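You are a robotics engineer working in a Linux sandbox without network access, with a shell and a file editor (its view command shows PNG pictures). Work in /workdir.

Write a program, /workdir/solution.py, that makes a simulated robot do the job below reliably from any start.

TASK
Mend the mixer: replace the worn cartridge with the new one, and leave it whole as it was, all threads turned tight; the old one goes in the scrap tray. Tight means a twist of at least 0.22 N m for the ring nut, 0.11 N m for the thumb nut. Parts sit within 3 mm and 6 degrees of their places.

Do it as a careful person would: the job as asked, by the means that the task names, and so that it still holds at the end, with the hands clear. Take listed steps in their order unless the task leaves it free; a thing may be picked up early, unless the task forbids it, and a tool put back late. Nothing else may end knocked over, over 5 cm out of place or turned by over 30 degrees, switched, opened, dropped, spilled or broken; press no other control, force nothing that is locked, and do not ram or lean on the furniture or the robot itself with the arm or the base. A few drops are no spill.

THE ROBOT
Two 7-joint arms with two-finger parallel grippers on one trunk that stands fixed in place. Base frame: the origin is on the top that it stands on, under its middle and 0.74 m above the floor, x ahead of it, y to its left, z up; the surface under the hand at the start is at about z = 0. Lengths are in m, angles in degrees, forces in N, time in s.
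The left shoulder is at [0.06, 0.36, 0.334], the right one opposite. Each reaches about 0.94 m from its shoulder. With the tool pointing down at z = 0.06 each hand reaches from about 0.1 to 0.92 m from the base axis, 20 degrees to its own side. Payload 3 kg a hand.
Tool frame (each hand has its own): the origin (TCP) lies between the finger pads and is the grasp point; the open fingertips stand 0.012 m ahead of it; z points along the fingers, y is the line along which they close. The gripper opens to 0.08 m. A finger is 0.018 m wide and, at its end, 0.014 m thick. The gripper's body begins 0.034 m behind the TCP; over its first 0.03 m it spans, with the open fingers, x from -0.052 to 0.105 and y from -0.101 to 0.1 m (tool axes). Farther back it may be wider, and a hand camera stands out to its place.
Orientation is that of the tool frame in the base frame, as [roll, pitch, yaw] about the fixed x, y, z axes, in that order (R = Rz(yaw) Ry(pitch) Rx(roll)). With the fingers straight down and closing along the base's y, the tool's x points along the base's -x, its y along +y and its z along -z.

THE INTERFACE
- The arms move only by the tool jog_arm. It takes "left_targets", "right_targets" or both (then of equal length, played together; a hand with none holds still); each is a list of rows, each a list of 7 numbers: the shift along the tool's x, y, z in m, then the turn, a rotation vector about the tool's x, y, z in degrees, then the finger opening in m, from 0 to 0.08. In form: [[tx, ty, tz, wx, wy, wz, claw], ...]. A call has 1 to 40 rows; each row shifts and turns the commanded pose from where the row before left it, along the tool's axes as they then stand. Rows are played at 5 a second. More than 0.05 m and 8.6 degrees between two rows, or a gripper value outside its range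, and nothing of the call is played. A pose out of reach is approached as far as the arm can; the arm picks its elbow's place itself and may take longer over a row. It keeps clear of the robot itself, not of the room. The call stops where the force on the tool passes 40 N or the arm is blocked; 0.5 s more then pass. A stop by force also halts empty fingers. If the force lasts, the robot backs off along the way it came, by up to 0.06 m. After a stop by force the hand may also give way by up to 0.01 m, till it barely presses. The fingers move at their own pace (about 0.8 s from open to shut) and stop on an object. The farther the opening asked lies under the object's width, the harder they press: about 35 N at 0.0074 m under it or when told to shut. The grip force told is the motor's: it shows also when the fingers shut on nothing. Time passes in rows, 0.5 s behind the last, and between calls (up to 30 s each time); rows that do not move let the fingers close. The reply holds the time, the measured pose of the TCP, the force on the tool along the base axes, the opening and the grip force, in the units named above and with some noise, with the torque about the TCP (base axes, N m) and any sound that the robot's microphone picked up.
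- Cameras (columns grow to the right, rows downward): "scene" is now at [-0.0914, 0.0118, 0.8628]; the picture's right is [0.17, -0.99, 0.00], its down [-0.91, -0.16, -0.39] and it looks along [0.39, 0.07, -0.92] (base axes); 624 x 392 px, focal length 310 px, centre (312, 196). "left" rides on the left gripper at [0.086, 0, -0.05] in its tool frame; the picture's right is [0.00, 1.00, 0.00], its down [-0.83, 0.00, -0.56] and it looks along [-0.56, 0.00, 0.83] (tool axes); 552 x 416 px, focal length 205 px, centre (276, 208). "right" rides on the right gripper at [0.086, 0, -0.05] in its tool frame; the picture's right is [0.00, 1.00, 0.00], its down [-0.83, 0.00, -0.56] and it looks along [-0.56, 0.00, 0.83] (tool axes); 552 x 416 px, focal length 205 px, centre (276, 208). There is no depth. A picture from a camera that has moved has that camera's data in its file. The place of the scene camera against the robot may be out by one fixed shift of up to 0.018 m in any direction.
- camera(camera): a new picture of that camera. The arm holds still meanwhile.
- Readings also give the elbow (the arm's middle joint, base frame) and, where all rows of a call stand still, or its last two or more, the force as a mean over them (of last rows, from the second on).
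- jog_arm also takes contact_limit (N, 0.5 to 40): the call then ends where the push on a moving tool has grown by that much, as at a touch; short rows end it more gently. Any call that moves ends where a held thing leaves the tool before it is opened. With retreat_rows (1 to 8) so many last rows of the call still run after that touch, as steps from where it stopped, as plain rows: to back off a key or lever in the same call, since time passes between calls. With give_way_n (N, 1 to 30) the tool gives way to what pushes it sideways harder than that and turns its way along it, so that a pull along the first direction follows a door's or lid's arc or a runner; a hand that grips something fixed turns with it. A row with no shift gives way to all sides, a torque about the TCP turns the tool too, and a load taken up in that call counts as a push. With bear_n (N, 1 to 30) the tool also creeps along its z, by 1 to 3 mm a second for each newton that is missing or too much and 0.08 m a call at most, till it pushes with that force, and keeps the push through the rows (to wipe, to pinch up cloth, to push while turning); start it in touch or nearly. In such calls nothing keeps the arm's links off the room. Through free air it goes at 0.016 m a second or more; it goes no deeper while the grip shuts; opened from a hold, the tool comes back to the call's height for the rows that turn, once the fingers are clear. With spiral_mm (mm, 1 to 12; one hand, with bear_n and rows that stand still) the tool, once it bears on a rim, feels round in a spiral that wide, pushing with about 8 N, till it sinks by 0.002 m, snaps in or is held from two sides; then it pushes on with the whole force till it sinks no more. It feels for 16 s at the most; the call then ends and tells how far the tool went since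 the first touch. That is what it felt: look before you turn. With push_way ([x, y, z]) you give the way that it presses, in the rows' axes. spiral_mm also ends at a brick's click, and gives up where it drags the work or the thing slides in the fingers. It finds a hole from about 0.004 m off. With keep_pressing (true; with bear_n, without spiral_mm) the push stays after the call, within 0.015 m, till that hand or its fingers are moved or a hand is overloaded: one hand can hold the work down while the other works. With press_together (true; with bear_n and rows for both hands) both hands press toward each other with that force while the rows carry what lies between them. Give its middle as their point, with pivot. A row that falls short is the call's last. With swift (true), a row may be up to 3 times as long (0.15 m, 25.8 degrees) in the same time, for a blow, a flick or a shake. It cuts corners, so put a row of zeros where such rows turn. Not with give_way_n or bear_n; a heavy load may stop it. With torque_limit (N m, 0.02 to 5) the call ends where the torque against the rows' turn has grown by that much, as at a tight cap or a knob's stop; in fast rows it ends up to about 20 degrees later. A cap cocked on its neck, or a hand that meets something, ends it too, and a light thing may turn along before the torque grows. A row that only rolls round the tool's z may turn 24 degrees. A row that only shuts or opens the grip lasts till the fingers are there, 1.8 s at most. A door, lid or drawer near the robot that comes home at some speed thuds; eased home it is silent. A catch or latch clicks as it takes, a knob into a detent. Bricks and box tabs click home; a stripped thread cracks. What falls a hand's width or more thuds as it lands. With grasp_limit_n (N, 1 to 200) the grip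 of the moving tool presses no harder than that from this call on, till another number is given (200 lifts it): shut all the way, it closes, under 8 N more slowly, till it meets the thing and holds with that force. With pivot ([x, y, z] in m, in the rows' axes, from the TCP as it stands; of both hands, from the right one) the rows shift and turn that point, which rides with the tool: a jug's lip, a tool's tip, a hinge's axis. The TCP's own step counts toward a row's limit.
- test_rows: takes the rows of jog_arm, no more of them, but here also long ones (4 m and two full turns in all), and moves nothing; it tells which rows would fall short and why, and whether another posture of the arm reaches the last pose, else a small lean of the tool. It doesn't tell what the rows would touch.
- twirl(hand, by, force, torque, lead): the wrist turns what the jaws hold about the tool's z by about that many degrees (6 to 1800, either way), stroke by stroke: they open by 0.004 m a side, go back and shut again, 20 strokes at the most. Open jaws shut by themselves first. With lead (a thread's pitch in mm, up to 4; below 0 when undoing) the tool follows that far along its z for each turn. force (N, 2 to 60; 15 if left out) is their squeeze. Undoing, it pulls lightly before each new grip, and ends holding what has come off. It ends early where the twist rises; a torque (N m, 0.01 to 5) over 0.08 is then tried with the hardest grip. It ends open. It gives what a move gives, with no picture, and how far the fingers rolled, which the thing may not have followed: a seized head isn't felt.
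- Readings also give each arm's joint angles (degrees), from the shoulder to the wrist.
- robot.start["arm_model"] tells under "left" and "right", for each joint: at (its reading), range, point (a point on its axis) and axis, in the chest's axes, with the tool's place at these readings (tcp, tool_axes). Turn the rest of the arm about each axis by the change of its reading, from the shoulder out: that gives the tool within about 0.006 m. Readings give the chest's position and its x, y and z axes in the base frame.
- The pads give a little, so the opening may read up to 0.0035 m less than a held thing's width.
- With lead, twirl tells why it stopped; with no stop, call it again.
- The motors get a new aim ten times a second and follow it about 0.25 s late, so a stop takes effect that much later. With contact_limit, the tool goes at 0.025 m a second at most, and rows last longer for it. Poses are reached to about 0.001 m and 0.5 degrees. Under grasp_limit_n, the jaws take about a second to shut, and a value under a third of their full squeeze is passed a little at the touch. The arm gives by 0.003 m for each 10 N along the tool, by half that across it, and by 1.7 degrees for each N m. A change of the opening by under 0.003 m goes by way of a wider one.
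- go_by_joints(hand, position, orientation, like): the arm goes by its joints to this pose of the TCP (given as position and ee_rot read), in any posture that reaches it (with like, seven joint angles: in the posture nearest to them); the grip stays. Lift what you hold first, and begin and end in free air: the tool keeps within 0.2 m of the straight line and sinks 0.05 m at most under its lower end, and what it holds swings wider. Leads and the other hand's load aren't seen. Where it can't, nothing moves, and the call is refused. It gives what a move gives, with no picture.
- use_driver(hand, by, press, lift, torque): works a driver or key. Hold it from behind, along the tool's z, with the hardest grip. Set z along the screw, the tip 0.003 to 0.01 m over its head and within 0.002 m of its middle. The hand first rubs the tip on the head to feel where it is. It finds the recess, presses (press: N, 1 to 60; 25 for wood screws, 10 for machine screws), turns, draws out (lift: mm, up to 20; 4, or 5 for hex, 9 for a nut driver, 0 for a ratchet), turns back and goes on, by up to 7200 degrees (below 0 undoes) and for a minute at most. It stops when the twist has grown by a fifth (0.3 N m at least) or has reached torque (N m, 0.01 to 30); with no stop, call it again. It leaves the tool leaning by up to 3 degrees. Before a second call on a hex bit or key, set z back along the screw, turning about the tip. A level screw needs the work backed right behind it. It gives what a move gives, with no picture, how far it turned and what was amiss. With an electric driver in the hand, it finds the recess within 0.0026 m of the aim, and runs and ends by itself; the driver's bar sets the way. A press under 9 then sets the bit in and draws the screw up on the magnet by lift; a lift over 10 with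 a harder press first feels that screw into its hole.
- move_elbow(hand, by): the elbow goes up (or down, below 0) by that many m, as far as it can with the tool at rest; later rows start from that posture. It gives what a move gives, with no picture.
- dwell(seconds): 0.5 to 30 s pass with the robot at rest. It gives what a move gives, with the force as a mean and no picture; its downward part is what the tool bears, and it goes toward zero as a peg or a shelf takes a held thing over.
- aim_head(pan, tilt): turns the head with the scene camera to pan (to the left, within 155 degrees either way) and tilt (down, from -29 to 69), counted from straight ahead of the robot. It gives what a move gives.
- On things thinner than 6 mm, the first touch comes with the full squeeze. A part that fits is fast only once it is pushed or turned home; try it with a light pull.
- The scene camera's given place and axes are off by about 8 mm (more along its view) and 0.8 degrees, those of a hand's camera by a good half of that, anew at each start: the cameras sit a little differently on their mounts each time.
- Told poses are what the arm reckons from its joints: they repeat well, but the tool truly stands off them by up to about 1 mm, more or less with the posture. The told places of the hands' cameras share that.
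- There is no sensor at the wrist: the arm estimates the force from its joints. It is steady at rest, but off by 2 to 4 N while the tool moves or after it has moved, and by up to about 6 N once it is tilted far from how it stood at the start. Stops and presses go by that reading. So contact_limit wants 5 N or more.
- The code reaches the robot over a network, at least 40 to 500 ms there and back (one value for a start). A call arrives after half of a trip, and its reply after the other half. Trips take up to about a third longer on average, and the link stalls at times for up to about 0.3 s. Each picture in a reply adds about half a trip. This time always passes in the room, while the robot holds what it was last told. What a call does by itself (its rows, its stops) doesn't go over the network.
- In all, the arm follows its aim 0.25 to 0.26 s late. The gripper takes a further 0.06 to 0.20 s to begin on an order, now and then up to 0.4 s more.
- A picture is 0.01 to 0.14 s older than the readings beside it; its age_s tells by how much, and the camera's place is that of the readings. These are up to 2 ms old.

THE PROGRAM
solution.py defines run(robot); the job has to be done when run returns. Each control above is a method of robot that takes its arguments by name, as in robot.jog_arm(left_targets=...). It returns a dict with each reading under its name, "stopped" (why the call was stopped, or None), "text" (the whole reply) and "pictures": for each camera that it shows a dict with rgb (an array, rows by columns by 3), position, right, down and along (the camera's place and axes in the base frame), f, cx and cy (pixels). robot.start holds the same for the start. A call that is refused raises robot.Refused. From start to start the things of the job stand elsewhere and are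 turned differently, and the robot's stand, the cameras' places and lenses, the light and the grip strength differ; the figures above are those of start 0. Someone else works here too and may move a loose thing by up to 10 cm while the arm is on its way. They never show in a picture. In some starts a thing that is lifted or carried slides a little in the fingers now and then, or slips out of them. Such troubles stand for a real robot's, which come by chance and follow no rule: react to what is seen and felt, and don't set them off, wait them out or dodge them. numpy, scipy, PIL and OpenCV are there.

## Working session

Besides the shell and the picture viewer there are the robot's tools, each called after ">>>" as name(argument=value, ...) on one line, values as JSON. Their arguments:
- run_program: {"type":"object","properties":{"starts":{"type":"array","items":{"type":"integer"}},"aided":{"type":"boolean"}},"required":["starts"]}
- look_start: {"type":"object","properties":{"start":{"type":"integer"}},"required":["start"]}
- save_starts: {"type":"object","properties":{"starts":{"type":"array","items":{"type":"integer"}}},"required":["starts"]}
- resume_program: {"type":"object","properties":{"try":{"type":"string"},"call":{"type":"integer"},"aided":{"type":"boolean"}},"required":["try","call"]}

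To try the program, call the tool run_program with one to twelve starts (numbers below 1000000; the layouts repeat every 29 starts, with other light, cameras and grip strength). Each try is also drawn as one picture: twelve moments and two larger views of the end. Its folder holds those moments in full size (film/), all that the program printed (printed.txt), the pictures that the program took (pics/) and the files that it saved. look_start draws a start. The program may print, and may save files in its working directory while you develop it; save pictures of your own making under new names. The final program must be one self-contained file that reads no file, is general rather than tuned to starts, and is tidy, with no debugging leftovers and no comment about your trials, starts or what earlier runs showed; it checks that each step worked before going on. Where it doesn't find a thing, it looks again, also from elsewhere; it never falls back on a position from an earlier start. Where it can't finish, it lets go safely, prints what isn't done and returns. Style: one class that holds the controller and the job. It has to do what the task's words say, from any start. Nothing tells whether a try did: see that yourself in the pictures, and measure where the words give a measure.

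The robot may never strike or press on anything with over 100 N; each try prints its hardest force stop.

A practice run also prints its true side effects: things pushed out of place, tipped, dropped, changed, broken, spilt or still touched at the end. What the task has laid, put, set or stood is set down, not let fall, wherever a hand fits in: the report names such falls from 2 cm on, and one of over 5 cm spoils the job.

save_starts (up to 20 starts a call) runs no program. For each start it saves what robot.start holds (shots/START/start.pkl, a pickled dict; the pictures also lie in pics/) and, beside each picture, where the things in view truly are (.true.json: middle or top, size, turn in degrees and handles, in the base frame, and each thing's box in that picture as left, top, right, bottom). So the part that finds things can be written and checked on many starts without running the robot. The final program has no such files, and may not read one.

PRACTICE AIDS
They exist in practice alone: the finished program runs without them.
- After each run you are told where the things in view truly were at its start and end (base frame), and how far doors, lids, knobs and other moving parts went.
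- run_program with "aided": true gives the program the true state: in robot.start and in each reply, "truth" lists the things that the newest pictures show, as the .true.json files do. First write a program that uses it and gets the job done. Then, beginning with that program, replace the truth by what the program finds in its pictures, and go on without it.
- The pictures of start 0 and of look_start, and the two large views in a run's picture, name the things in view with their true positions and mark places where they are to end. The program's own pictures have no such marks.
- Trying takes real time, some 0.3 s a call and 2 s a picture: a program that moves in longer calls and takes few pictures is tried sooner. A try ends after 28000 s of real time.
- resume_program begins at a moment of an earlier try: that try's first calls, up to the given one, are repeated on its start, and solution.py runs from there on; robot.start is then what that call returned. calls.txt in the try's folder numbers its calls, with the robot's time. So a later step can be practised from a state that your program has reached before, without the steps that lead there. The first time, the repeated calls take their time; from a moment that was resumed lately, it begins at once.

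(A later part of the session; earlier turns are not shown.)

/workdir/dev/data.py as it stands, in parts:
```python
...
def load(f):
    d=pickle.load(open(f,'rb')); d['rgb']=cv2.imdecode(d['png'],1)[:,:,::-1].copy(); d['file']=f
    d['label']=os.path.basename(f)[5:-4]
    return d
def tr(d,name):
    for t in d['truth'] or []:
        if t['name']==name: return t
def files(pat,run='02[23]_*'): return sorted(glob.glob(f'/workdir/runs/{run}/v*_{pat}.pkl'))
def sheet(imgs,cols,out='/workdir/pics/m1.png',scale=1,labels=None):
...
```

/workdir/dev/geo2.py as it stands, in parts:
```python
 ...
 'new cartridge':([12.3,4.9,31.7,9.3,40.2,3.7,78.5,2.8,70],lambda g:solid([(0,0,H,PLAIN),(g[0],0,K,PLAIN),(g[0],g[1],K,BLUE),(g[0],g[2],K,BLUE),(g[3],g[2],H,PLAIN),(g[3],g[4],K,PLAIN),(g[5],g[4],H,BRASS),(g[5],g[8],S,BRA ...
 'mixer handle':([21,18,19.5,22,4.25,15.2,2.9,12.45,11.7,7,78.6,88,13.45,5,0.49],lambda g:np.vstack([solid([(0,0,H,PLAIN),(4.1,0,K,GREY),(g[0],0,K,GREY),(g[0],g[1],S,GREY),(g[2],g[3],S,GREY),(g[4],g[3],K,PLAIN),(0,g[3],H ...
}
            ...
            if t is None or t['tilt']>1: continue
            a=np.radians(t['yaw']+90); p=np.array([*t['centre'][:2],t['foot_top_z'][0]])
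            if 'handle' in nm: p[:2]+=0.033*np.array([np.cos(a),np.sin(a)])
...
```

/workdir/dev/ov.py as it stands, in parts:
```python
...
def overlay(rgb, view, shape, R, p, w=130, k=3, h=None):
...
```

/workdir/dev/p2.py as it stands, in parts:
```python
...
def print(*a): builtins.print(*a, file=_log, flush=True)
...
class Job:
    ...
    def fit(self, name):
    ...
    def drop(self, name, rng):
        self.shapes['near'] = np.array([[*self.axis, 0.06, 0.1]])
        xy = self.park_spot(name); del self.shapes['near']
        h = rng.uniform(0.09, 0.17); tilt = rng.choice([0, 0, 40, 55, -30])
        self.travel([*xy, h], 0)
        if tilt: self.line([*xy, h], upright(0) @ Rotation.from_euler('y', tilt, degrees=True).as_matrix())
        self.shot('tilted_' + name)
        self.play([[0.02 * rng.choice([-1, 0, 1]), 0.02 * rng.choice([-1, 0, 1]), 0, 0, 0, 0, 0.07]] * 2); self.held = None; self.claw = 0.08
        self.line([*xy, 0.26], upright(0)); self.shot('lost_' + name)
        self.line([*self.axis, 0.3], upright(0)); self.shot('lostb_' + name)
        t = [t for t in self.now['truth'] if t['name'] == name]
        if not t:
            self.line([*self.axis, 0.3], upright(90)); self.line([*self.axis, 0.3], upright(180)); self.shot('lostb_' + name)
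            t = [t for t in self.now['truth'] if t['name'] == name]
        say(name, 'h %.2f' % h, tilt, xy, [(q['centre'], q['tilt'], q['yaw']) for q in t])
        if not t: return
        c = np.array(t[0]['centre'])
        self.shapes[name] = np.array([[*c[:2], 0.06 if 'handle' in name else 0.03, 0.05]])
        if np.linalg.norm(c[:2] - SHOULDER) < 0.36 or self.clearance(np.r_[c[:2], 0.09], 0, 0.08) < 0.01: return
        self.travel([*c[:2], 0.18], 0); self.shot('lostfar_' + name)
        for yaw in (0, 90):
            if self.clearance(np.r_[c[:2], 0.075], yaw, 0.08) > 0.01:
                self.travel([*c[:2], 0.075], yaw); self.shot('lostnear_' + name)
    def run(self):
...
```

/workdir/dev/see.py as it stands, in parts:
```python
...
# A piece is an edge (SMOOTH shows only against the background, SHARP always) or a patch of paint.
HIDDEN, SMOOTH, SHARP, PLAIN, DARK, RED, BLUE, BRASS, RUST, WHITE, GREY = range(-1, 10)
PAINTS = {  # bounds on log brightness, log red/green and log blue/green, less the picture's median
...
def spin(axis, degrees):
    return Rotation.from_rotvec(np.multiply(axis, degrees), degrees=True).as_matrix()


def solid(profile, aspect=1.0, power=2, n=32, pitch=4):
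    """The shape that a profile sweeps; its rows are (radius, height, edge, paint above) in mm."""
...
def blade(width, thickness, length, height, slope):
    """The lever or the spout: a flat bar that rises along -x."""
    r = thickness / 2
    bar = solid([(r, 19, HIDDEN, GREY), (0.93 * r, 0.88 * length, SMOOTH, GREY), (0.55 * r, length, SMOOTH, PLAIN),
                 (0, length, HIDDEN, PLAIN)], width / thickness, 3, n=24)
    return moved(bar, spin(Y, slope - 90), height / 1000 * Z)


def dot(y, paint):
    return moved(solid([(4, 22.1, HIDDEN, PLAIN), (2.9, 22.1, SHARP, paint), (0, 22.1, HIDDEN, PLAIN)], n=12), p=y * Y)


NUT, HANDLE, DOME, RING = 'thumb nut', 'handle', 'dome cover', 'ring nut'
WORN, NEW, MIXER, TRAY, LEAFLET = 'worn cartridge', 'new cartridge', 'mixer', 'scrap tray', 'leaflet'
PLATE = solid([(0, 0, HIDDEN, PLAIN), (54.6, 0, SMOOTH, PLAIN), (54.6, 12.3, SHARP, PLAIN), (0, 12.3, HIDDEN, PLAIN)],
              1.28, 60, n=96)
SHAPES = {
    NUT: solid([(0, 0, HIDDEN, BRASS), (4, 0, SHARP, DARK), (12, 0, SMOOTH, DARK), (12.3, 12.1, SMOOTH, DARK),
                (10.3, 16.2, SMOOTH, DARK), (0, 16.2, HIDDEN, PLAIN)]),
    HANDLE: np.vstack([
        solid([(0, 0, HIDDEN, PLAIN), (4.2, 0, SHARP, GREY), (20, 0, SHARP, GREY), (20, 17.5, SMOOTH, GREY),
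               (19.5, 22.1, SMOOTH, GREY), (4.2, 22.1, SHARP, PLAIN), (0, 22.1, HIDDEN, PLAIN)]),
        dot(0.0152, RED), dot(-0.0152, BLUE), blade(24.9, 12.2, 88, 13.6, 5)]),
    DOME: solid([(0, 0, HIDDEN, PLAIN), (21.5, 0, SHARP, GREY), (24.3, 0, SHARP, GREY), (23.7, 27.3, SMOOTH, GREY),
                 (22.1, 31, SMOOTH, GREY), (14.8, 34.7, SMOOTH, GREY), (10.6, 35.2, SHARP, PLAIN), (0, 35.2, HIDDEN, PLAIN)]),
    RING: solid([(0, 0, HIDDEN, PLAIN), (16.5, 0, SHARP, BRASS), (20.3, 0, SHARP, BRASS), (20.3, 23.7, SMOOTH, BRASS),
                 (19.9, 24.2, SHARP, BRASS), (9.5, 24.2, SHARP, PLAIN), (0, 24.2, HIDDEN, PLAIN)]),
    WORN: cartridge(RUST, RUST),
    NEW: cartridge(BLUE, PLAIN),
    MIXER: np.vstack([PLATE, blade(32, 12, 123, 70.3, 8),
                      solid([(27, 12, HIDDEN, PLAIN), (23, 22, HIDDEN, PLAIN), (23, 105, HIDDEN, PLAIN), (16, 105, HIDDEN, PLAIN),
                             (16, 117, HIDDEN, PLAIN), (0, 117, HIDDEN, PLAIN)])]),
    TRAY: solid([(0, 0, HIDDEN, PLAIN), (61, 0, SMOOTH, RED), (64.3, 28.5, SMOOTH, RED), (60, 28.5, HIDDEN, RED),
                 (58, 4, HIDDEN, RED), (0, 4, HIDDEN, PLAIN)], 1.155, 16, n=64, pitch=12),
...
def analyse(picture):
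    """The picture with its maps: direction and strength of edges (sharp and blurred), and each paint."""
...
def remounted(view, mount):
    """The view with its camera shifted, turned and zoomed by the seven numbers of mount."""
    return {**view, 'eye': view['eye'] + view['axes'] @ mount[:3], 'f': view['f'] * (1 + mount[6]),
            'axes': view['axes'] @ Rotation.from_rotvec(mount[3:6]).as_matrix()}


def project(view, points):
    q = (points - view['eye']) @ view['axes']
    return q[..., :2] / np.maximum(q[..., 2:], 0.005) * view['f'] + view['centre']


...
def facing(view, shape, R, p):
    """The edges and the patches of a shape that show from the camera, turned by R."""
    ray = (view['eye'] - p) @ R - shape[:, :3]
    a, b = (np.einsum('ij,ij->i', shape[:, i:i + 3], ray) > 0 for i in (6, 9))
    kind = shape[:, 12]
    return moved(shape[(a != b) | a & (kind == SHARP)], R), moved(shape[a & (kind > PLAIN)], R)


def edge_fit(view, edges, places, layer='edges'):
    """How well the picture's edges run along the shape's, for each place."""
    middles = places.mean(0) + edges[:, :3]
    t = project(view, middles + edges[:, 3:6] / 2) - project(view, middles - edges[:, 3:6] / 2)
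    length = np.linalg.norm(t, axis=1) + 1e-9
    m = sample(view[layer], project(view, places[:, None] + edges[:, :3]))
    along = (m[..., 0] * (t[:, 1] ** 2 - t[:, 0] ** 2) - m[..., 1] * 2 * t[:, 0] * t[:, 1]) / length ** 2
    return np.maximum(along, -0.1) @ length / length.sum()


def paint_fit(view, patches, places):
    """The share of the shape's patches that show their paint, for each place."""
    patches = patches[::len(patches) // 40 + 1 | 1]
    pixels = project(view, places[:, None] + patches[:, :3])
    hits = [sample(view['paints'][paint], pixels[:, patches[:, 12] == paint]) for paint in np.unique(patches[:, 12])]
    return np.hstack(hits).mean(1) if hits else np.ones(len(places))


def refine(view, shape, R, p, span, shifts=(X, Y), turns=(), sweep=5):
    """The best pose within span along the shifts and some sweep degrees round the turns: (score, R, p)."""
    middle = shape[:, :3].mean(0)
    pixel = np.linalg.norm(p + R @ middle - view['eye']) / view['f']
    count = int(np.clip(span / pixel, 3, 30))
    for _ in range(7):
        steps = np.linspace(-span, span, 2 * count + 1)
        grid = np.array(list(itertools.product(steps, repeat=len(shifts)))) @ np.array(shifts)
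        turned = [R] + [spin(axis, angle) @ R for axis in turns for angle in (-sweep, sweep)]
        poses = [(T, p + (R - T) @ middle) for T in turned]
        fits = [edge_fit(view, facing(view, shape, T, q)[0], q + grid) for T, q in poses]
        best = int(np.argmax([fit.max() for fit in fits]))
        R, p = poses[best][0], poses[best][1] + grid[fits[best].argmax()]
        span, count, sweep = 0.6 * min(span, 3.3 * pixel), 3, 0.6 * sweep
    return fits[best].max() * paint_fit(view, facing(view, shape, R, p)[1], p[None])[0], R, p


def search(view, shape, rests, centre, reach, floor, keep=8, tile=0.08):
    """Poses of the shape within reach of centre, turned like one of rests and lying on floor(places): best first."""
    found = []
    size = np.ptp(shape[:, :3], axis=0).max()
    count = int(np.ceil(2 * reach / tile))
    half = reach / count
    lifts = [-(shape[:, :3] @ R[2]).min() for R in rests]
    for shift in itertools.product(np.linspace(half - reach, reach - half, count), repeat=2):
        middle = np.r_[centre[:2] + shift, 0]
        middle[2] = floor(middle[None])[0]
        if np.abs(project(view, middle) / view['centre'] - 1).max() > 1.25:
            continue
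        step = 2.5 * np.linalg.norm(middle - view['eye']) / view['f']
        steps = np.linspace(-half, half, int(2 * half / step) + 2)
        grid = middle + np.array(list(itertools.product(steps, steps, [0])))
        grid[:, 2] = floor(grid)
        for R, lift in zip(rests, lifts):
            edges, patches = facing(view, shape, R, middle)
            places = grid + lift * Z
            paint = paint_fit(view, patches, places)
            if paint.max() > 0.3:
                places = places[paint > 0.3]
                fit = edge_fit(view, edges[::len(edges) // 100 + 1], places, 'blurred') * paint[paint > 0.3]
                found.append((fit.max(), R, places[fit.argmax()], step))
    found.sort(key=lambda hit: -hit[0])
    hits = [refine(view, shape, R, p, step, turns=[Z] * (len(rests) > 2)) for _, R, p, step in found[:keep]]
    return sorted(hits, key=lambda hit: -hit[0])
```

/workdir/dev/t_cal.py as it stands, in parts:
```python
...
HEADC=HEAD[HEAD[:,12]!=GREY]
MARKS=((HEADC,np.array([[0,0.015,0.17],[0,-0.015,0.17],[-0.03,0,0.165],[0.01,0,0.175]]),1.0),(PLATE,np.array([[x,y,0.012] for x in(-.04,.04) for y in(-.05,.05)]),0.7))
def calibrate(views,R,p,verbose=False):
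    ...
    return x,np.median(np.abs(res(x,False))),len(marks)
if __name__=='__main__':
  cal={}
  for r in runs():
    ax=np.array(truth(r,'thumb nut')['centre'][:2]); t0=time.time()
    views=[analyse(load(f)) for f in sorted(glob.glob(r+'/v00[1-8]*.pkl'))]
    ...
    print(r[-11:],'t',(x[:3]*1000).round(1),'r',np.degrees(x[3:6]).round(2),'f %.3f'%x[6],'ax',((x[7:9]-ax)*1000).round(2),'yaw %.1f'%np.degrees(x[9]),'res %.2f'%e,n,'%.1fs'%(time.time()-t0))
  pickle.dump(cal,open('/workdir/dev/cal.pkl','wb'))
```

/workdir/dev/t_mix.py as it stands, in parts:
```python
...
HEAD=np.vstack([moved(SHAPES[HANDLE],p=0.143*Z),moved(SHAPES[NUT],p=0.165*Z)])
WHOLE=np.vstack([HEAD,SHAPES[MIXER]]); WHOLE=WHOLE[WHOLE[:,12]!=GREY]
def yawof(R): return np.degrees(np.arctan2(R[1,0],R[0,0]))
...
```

View /workdir/pics/m1.png

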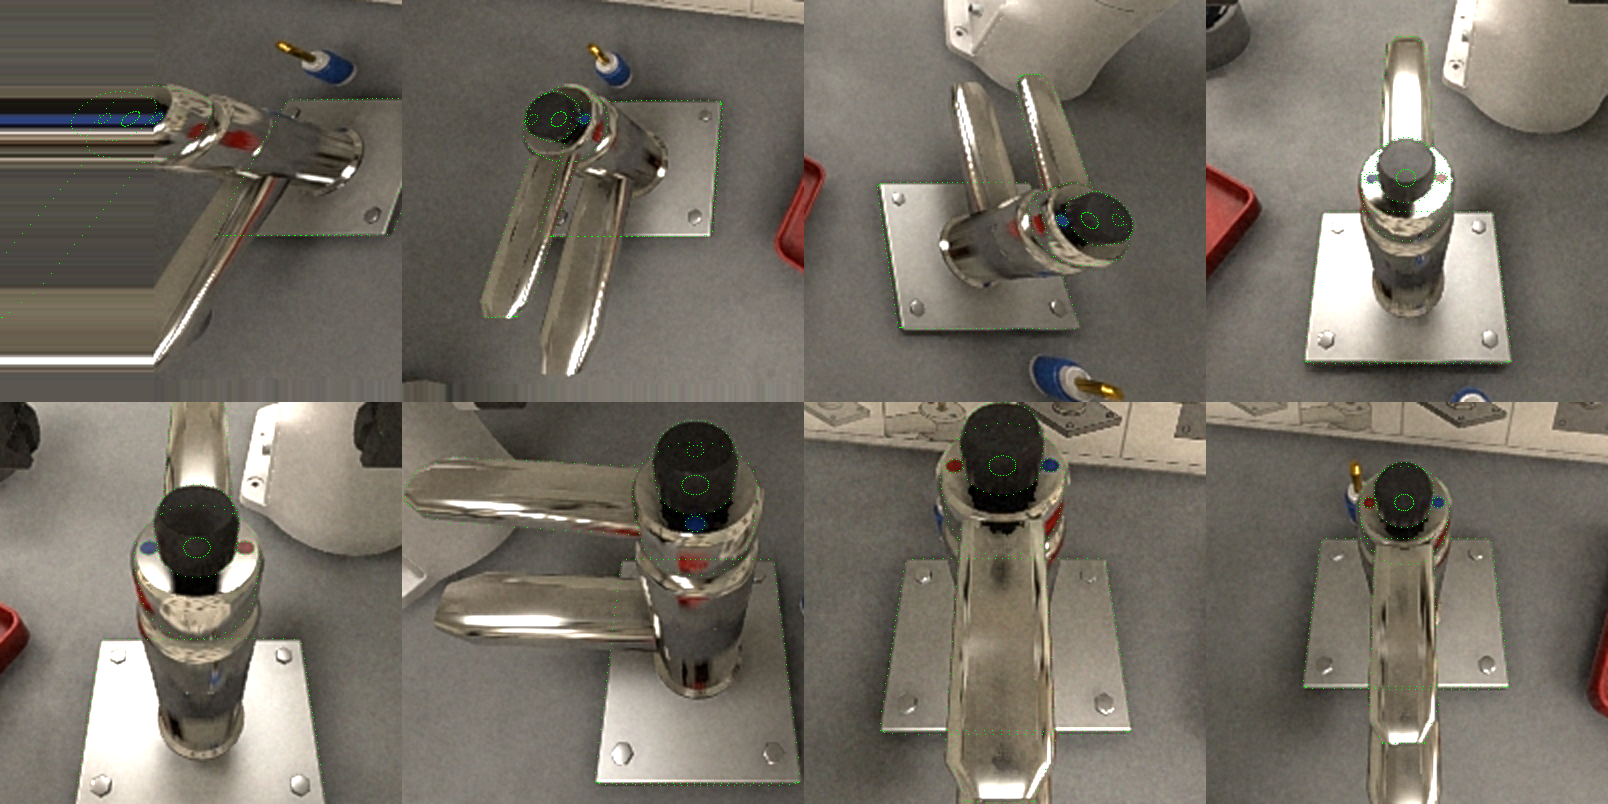

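```bash
cd /workdir/dev; sed -i 's/^HEADC=.*/HEADC=HEAD[HEAD[:,12]<PLAIN]/' t_cal.py; python3 t_cal.py | tail -36 | awk '{print}' | cut -c1-130 | tail -8; cat > t_part.py <<'E'
from t_cal import *; from ov import overlay
cal=pickle.load(open('/workdir/dev/cal.pkl','rb'))
TN={NUT:'thumb nut',HANDLE:'mixer handle',DOME:'dome cover',RING:'ring nut',WORN:'worn cartridge',NEW:'new cartridge'}
def rests(name):
    ups=[LEVEL,spin(X,180)]
    if name==HANDLE: return [spin(Z,a)@R for R in ups+[spin(X,90),spin(X,-90)] for a in range(0,360,10)]
    return ups[:1 if name in(WORN,NEW) else 2]+[spin(Z,a)@spin(Y,90) for a in range(0,360,12 if name in(WORN,NEW) else 20)]
def centre(name,R,p):
    P=SHAPES[name][:,:3]; return p+R@((P.min(0)+P.max(0))/2)
if __name__=='__main__':
  rng=np.random.default_rng(0); ims=[]; lab=[]; T=0;N=0; rec=[]
  for r in [r for r in cal if '028' in r]:
    x=cal[r]; Rm=spin(Z,np.degrees(x[9]))
    def floor(p):
        q=np.abs((p[:,:2]-x[7:9])@Rm[:2,:2]); return 0.012*((q[:,0]<0.055)&(q[:,1]<0.07))
    for f in sorted(glob.glob(r+'/v*_lost*.pkl')):
        d=load(f); v=remounted(analyse(d),x[:7])
        for name in TN:
            t=tr(d,TN[name])
            own=TN[name].replace(' ','') in d['label']
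            if not own: continue
            if t is None: continue
            c=np.array(t['centre']); uv=project(v,c)
            if (np.abs(uv/v['centre']-1)>0.95).any(): continue
            t0=time.time(); hits=search(v,SHAPES[name],rests(name),c+rng.uniform(-.1,.1,3),0.16,floor); T+=time.time()-t0; N+=1
            def good(h): return np.linalg.norm(centre(name,*h[1:])-c)<0.008 and abs(np.degrees(np.arccos(np.clip(h[1][2,2],-1,1)))-t['tilt'])<30
            g=[h for h in hits if good(h)]; b=[h for h in hits if not good(h)]
            sg=g[0][0] if g else 0; sb=b[0][0] if b else 0
            db=np.linalg.norm(centre(name,*b[0][1:])-c) if b else 0
            rec.append((name,d['label'].split('_')[0],sg,sb,db))
            if sg<sb+0.05:
                print(r[-8:],d['label'],'tilt',t['tilt'],'dist %.2f'%np.linalg.norm(c-v['eye']),'good %.2f bad %.2f at %.3f'%(sg,sb,db))
                if hits: ims.append(overlay(d['rgb'],v,SHAPES[name],*hits[0][1:],100,2)); lab.append(f"{r[-2:]} {d['label'][4:14]} {t['tilt']}")
  print('time',T/N)
  for name in TN:
    for k in ('lost','lostb','lostfar','lostnear'):
        a=np.array([q[2:] for q in rec if q[:2]==(name,k)])
        if len(a): print(name,k,'good',a[:,0].round(2),'bad',a[:,1].round(2))
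  sheet(ims,8,labels=lab)
E
time python3 t_part.py
```

```text
/028_start0 t [ 1.6 -1.1 -5.3] r [-0.44 -0.14 -0.3 ] f 0.003 ax [-0.49 -0.64] yaw -0.3 res 0.17 16 2.6s
028_start10 t [-2.5 -4.4  3.1] r [-0.53 -0.08  0.23] f 0.009 ax [1.03 0.16] yaw -0.3 res 0.13 15 2.8s
028_start12 t [0.2 2.3 1.1] r [-0.2  -0.07  0.23] f -0.001 ax [-1.43 -1.11] yaw -0.1 res 0.15 15 2.7s
/028_start2 t [-0.6 -4.6  2.6] r [-0.17  0.44 -0.02] f 0.002 ax [-1.   -0.04] yaw 0.2 res 0.17 15 2.8s
/028_start4 t [ 3.2 -3.4 -1.1] r [ 0.05  0.28 -0.07] f 0.005 ax [0.33 1.06] yaw -0.1 res 0.18 16 2.8s
/028_start6 t [-1.   0.9  2.9] r [ 0.43  0.1  -0.18] f -0.004 ax [-0.53 -0.33] yaw 0.1 res 0.16 15 2.8s
/028_start7 t [ 0.1  1.5 -0.2] r [0.61 0.31 0.25] f -0.000 ax [-0.49 -0.31] yaw -0.1 res 0.18 15 2.8s
/028_start9 t [4.8 0.5 8.6] r [-0.39  0.12  0.18] f 0.004 ax [-0.23 -0.91] yaw -0.2 res 0.19 16 3.0s
8_start0 lostb_thumbnut tilt 0 dist 0.58 good 0.56 bad 0.57 at 0.009
8_start0 lost_mixerhandle tilt 178 dist 0.31 good 0.00 bad 0.32 at 0.157
8_start0 lostb_mixerhandle tilt 178 dist 0.37 good 0.00 bad 0.35 at 0.145
8_start0 lost_domecover tilt 0 dist 0.31 good 0.46 bad 0.43 at 0.067
8_start0 lostb_domecover tilt 0 dist 0.40 good 0.46 bad 0.52 at 0.151
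8_start0 lostfar_domecover tilt 0 dist 0.23 good 0.45 bad 0.55 at 0.117
8_start0 lostnear_domecover tilt 0 dist 0.14 good 0.51 bad 0.57 at 0.122
8_start0 lostnear_domecover tilt 0 dist 0.14 good 0.47 bad 0.42 at 0.092
8_start0 lostb_worncartridge tilt 0 dist 0.49 good 0.32 bad 0.36 at 0.040
_start10 lost_mixerhandle tilt 90 dist 0.35 good 0.00 bad 0.33 at 0.211
_start10 lostb_mixerhandle tilt 90 dist 0.47 good 0.00 bad 0.33 at 0.082
_start10 lost_domecover tilt 90 dist 0.31 good 0.00 bad 0.60 at 0.142
_start10 lostfar_domecover tilt 90 dist 0.22 good 0.00 bad 0.50 at 0.190
_start10 lostb_ringnut tilt 180 dist 0.46 good 0.37 bad 0.36 at 0.002
_start10 lostnear_ringnut tilt 180 dist 0.14 good 0.36 bad 0.37 at 0.001
_start10 lostnear_ringnut tilt 180 dist 0.14 good 0.41 bad 0.39 at 0.001
_start12 lost_thumbnut tilt 180 dist 0.30 good 0.00 bad 0.30 at 0.230
_start12 lost_domecover tilt 180 dist 0.31 good 0.40 bad 0.39 at 0.160
_start12 lostnear_domecover tilt 180 dist 0.14 good 0.39 bad 0.38 at 0.010
_start12 lost_ringnut tilt 24 dist 0.37 good 0.00 bad 0.29 at 0.010
_start12 lostb_ringnut tilt 24 dist 0.33 good 0.00 bad 0.41 at 0.102
_start12 lostb_worncartridge tilt 0 dist 0.43 good 0.22 bad 0.26 at 0.042
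8_start2 lostb_thumbnut tilt 0 dist 0.49 good 0.66 bad 0.62 at 0.007
8_start2 lostb_mixerhandle tilt 178 dist 0.47 good 0.00 bad 0.35 at 0.018
8_start4 lostb_thumbnut tilt 180 dist 0.55 good 0.00 bad 0.56 at 0.008
8_start4 lost_mixerhandle tilt 0 dist 0.30 good 0.00 bad 0.39 at 0.026
8_start4 lostb_mixerhandle tilt 0 dist 0.63 good 0.00 bad 0.34 at 0.020
8_start4 lost_domecover tilt 90 dist 0.38 good 0.44 bad 0.48 at 0.192
8_start4 lostb_domecover tilt 90 dist 0.80 good 0.00 bad 0.52 at 0.109
8_start4 lostfar_domecover tilt 90 dist 0.22 good 0.42 bad 0.41 at 0.139
8_start6 lost_thumbnut tilt 0 dist 0.34 good 0.71 bad 0.66 at 0.005
8_start6 lostb_thumbnut tilt 0 dist 0.51 good 0.00 bad 0.61 at 0.006
8_start6 lost_mixerhandle tilt 0 dist 0.35 good 0.00 bad 0.36 at 0.145
8_start6 lostb_mixerhandle tilt 0 dist 0.48 good 0.00 bad 0.40 at 0.051
8_start6 lost_domecover tilt 180 dist 0.30 good 0.38 bad 0.38 at 0.097
8_start6 lostb_domecover tilt 180 dist 0.37 good 0.00 bad 0.46 at 0.105
8_start6 lostb_worncartridge tilt 0 dist 0.45 good 0.33 bad 0.36 at 0.041
8_start7 lost_thumbnut tilt 180 dist 0.33 good 0.00 bad 0.56 at 0.004
8_start7 lostb_thumbnut tilt 180 dist 0.50 good 0.00 bad 0.55 at 0.005
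8_start7 lostfar_thumbnut tilt 180 dist 0.24 good 0.57 bad 0.54 at 0.001
8_start7 lost_mixerhandle tilt 0 dist 0.31 good 0.00 bad 0.37 at 0.221
8_start7 lostb_mixerhandle tilt 0 dist 0.39 good 0.00 bad 0.36 at 0.169
8_start7 lost_domecover tilt 180 dist 0.36 good 0.44 bad 0.54 at 0.101
8_start7 lostb_domecover tilt 180 dist 0.36 good 0.51 bad 0.57 at 0.117
8_start9 lost_thumbnut tilt 0 dist 0.38 good 0.75 bad 0.72 at 0.006
8_start9 lostb_thumbnut tilt 0 dist 0.67 good 0.65 bad 0.60 at 0.008
time 1.432439627686167
thumb nut lost good [0.72 0.65 0.   0.69 0.63 0.71 0.   0.75] bad [0.46 0.57 0.3  0.47 0.47 0.66 0.56 0.72]
thumb nut lostb good [0.56 0.61 0.66 0.   0.   0.   0.65] bad [0.57 0.55 0.62 0.56 0.61 0.55 0.6 ]
thumb nut lostfar good [0.64 0.63 0.65 0.71 0.57 0.74] bad [0.51 0.44 0.48 0.49 0.54 0.45]
thumb nut lostnear good [0.79 0.74 0.76 0.5  0.78 0.74 0.76 0.66 0.6  0.73] bad [0.53 0.51 0.59 0.39 0.47 0.48 0.5  0.48 0.51 0.47]
handle lost good [0. 0. 0. 0. 0.] bad [0.32 0.33 0.39 0.36 0.37]
handle lostb good [0. 0. 0. 0. 0. 0.] bad [0.35 0.33 0.35 0.34 0.4  0.36]
handle lostfar good [0.51 0.51 0.54] bad [0.39 0.2  0.44]
handle lostnear good [0.45 0.41 0.56 0.42 0.52 0.49] bad [0.32 0.3  0.35 0.34 0.35 0.33]
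dome cover lost good [0.46 0.   0.4  0.44 0.38 0.44] bad [0.43 0.6  0.39 0.48 0.38 0.54]
dome cover lostb good [0.46 0.   0.   0.51] bad [0.52 0.52 0.46 0.57]
dome cover lostfar good [0.45 0.   0.46 0.42] bad [0.55 0.5  0.38 0.41]
dome cover lostnear good [0.51 0.47 0.53 0.55 0.39 0.49] bad [0.57 0.42 0.36 0.39 0.38 0.33]
ring nut lost good [0.38 0.4  0.   0.48 0.49 0.43] bad [0.19 0.34 0.29 0.33 0.33 0.29]
ring nut lostb good [0.39 0.37 0.   0.5  0.51 0.51] bad [0.   0.36 0.41 0.32 0.41 0.35]
ring nut lostfar good [0.36 0.5  0.47 0.44] bad [0.3  0.3  0.25 0.29]
ring nut lostnear good [0.36 0.41 0.54 0.52 0.54 0.48 0.53 0.47] bad [0.37 0.39 0.32 0.29 0.29 0.26 0.29 0.27]
worn cartridge lost good [0.36 0.38 0.42 0.39 0.36 0.36] bad [0.1  0.15 0.08 0.15 0.08 0.19]
worn cartridge lostb good [0.32 0.31 0.22 0.29 0.33 0.24] bad [0.36 0.1  0.26 0.07 0.36 0.11]
worn cartridge lostfar good [0.4  0.41 0.44 0.43 0.41 0.4 ] bad [0.1  0.17 0.08 0.17 0.07 0.13]
worn cartridge lostnear good [0.47 0.41 0.52 0.5  0.49 0.47 0.48 0.44 0.52 0.41] bad [0.23 0.13 0.1  0.24 0.25 0.17 0.19 0.21 0.23 0.13]
real	3m12.034s
user	3m12.578s
sys	0m2.251s
```

View /workdir/pics/m1.png

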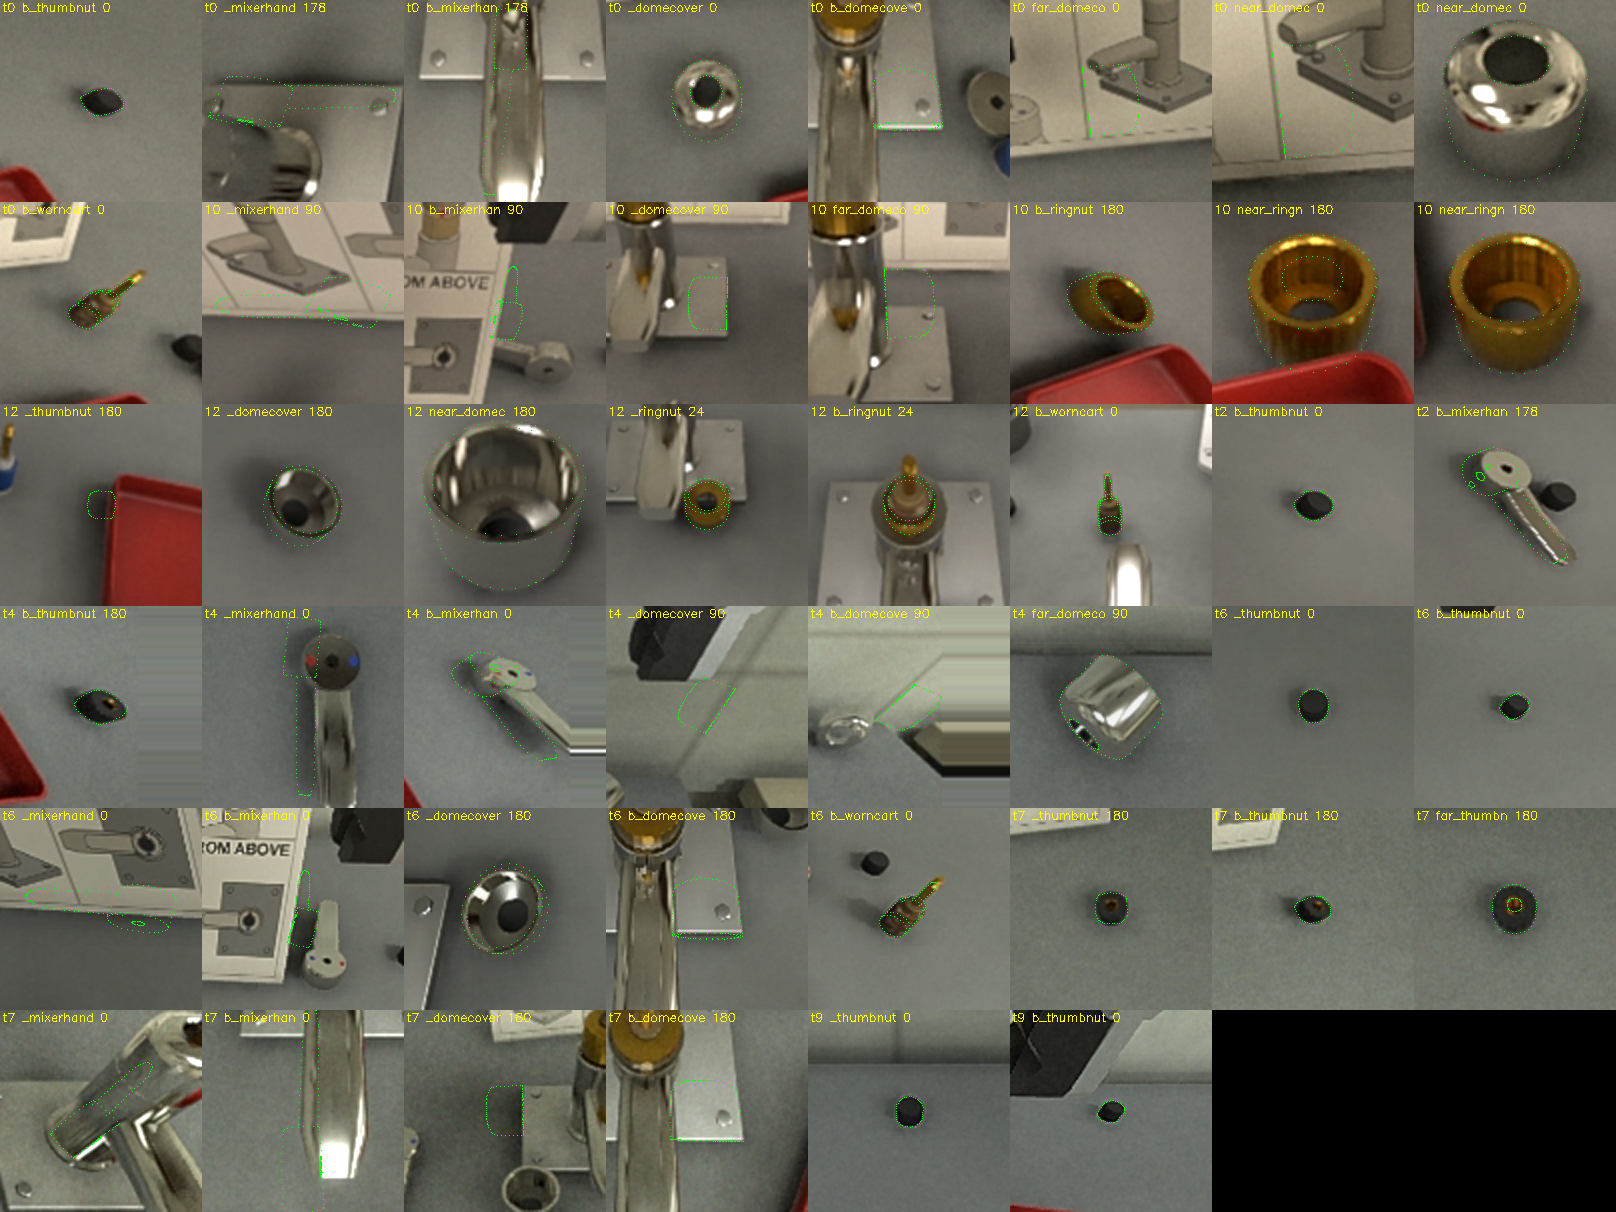

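```bash
cd /workdir/dev; python3 - <<'E'
s=open('see.py').read()
s=s.replace("""HIDDEN, SMOOTH, SHARP, PLAIN, DARK, RED, BLUE, BRASS, RUST, WHITE, GREY = range(-1, 10)""","""HIDDEN, SMOOTH, SHARP, HOLE, PLAIN, DARK, RED, BLUE, BRASS, RUST, WHITE, GREY = range(-1, 11)""")
s=s.replace("shape[(a != b) | a & (kind == SHARP)]","shape[(a != b) | a & (kind > SMOOTH) & (kind < PLAIN)]")
s=s.replace("    return np.maximum(along, -0.1) @ length / length.sum()","    weight = length * np.where(edges[:, 12] == HOLE, 2, 1)\n    return np.maximum(along, -0.1) @ weight / weight.sum()")
s=s.replace("(4, 0, SHARP, DARK)","(4, 0, HOLE, DARK)").replace("(21.5, 0, SHARP, GREY)","(21.5, 0, HOLE, GREY)").replace("(10.6, 35.2, SHARP","(10.6, 35.2, HOLE").replace("(16.5, 0, SHARP","(16.5, 0, HOLE").replace("(9.5, 24.2, SHARP","(9.5, 24.2, HOLE").replace("(2.9, 22.1, SHARP","(2.9, 22.1, HOLE")
s=s.replace("WORN, NEW, MIXER, TRAY, LEAFLET = 'worn cartridge', 'new cartridge', 'mixer', 'scrap tray', 'leaflet'\nPLATE = solid([(0, 0, HIDDEN, PLAIN), (54.6, 0, SMOOTH, PLAIN), (54.6, 12.3, SHARP, PLAIN), (0, 12.3, HIDDEN, PLAIN)],\n              1.28, 60, n=96)\n",
"WORN, NEW, TRAY, LEAFLET = 'worn cartridge', 'new cartridge', 'scrap tray', 'leaflet'\nPLATE, BODY, SPOUT = 'plate', 'body', 'spout'\n")
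a=s.index("    MIXER: np"); b=s.index("    TRAY: solid")
s=s[:a]+'''    PLATE: solid([(0, 0, HIDDEN, PLAIN), (54.6, 0, SMOOTH, PLAIN), (54.6, 12.3, SHARP, PLAIN), (0, 12.3, HIDDEN, PLAIN)],
                 1.28, 60, n=96),
    BODY: solid([(27, 12, HIDDEN, PLAIN), (23, 22, HIDDEN, PLAIN), (23, 105, HIDDEN, PLAIN), (16, 105, HIDDEN, PLAIN),
                 (16, 117, HIDDEN, PLAIN), (0, 117, HIDDEN, PLAIN)]),
    SPOUT: blade(32, 12, 123, 70.3, 8),
'''+s[b:]
a=s.index("def refine("); b=s.index("def search(")
s=s[:a]+'''def refine(views, shape, R, p, span, shifts=(X, Y), turns=(), sweep=5):
    """The best pose within span along the shifts and some sweep degrees round the turns: (score, R, p)."""
    middle = shape[:, :3].mean(0)
    pixel = min(np.linalg.norm(p + R @ middle - view['eye']) / view['f'] for view in views)
    count = int(np.clip(span / pixel, 3, 30))
    for _ in range(7):
        steps = np.linspace(-span, span, 2 * count + 1)
        grid = np.array(list(itertools.product(steps, repeat=len(shifts)))) @ np.array(shifts)
        turned = [R] + [spin(axis, angle) @ R for axis in turns for angle in (-sweep, sweep)]
        poses = [(T, p + (R - T) @ middle) for T in turned]
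        fits = [sum(edge_fit(view, facing(view, shape, T, q)[0], q + grid) for view in views) for T, q in poses]
        best = int(np.argmax([fit.max() for fit in fits]))
        R, p = poses[best][0], poses[best][1] + grid[fits[best].argmax()]
        span, count, sweep = 0.6 * min(span, 3.3 * pixel), 2, 0.6 * sweep
    paint = np.mean([paint_fit(view, facing(view, shape, R, p)[1], p[None]) for view in views])
    return fits[best].max() / len(views) * paint, R, p


def masked(view, solids, outlines):
    """The view without the edges of known things: all within the hull of solids, the hull alone of outlines."""
    keep = np.ones(view['edges'].shape[:2], np.uint8)
    for number, points in enumerate(solids + outlines):
        points = points[(points - view['eye']) @ view['axes'][:, 2] > 0.02]
        if len(points):
            hull = cv2.convexHull(project(view, points).round().astype(np.int32))
            cv2.polylines(keep, [hull], True, 0, 5)
            if number < len(solids):
                cv2.fillConvexPoly(keep, hull, 0)
    edges = view['edges'] * keep[..., None]
    return {**view, 'edges': edges, 'blurred': cv2.GaussianBlur(edges, (0, 0), 1.5)}


'''+s[b:]
s=s.replace("refine(view, shape, R, p, step","refine([view], shape, R, p, step")
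open('see.py','w').write(s)
for f in ('t_mix.py','t_cal.py'):
    t=open(f).read()
    t=t.replace("SHAPES[MIXER]","SHAPES[PLATE],SHAPES[SPOUT]").replace("(PLATE,np","(SHAPES[PLATE],np").replace("refine(view,","refine([view],")
    open(f,'w').write(t)
E
cat > /tmp/a.py <<'E'
import sys; sys.path.insert(0,'/workdir/dev')
from t_part import *
S,K,H=SMOOTH,SHARP,HIDDEN
G={NUT:([4,12,12.3,1.5],lambda g:solid([(0,0,H,BRASS),(g[0],0,HOLE,DARK),(g[1],0,S,DARK),(12.3,12.1,S,DARK),(10.3,16.2,S,DARK),(0,16.2,H,PLAIN)])),
 RING:([17,20.3,0.1],lambda g:solid([(0,g[2],H,PLAIN),(g[0],g[2],HOLE,BRASS),(g[1],0,K,BRASS),(20.3,23.7,S,BRASS),(19.9,24.2,K,BRASS),(9.5,24.2,HOLE,PLAIN),(0,24.2,H,PLAIN)])),
 DOME:([21.5,24.3,0.1],lambda g:solid([(0,g[2],H,PLAIN),(g[0],g[2],HOLE,GREY),(g[1],0,K,GREY),(23.7,27.3,S,GREY),(22.1,31,S,GREY),(14.8,34.7,S,GREY),(10.6,35.2,HOLE,PLAIN),(0,35.2,H,PLAIN)]))}
ims=[]
for name,(g,mk) in G.items():
    obs=[]
    for f in files('lost[fn]*_'+TN[name].replace(' ',''),'028_*')+files('lost_'+TN[name].replace(' ',''),'028_*'):
        d=load(f); t=tr(d,TN[name])
        if t is None or t['tilt']!=180: continue
        v=remounted(analyse(d),cal[os.path.dirname(f)][:7]); obs.append((d,v,np.array([*t['centre'][:2],t['foot_top_z'][1]])))
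    g=np.array(g,float); R=spin(X,180)
    for it in range(2):
      for i in range(len(g)):
        c=[]
        for dv in np.linspace(-1.5,1.5,11):
            h=g.copy(); h[i]+=dv; M=mk(h); c.append((np.mean([refine([v],M[M[:,12]<PLAIN],R,p,0.003)[0] for d,v,p in obs]),h))
        s,g=max(c,key=lambda q:q[0])
    print(name,g,s,len(obs))
    for d,v,p in obs[:4]: h=refine([v],mk(g),R,p,0.003); print('  ',h[0],(h[2]-p)*1000); ims.append(overlay(d['rgb'],v,mk(g),*h[1:],90,4))
sheet(ims,4)
E
python3 /tmp/a.py
```

```text
thumb nut [ 3.7 12.   9.3 -1.5] 0.661470534789747 5
   0.5087091929643778 [-0.59  -0.608  0.   ]
   0.5310401833003474 [-1.225 -0.393  0.   ]
   0.23425419915184653 [-0.73 -1.    0.  ]
   0.587411658529817 [0.852 0.507 0.   ]
ring nut [16.4 19.7  1.3] 0.5642372653560808 4
   0.32720158656152853 [0.117 0.176 0.   ]
   0.434280415918701 [0.242 0.058 0.   ]
   0.4439701400828069 [ 0.75 -0.75  0.  ]
   0.24832449953118338 [1.467 0.194 0.   ]
dome cover [21.2 24.   1.3] 0.4742446629358191 6
   0.5091257372541662 [-1.562 -0.824  0.   ]
   0.5884222168557545 [-1.711 -0.385  0.   ]
   0.4341889873382079 [-1.645 -1.339  0.   ]
   0.372186564108834 [-1.53  -1.047  0.   ]
```

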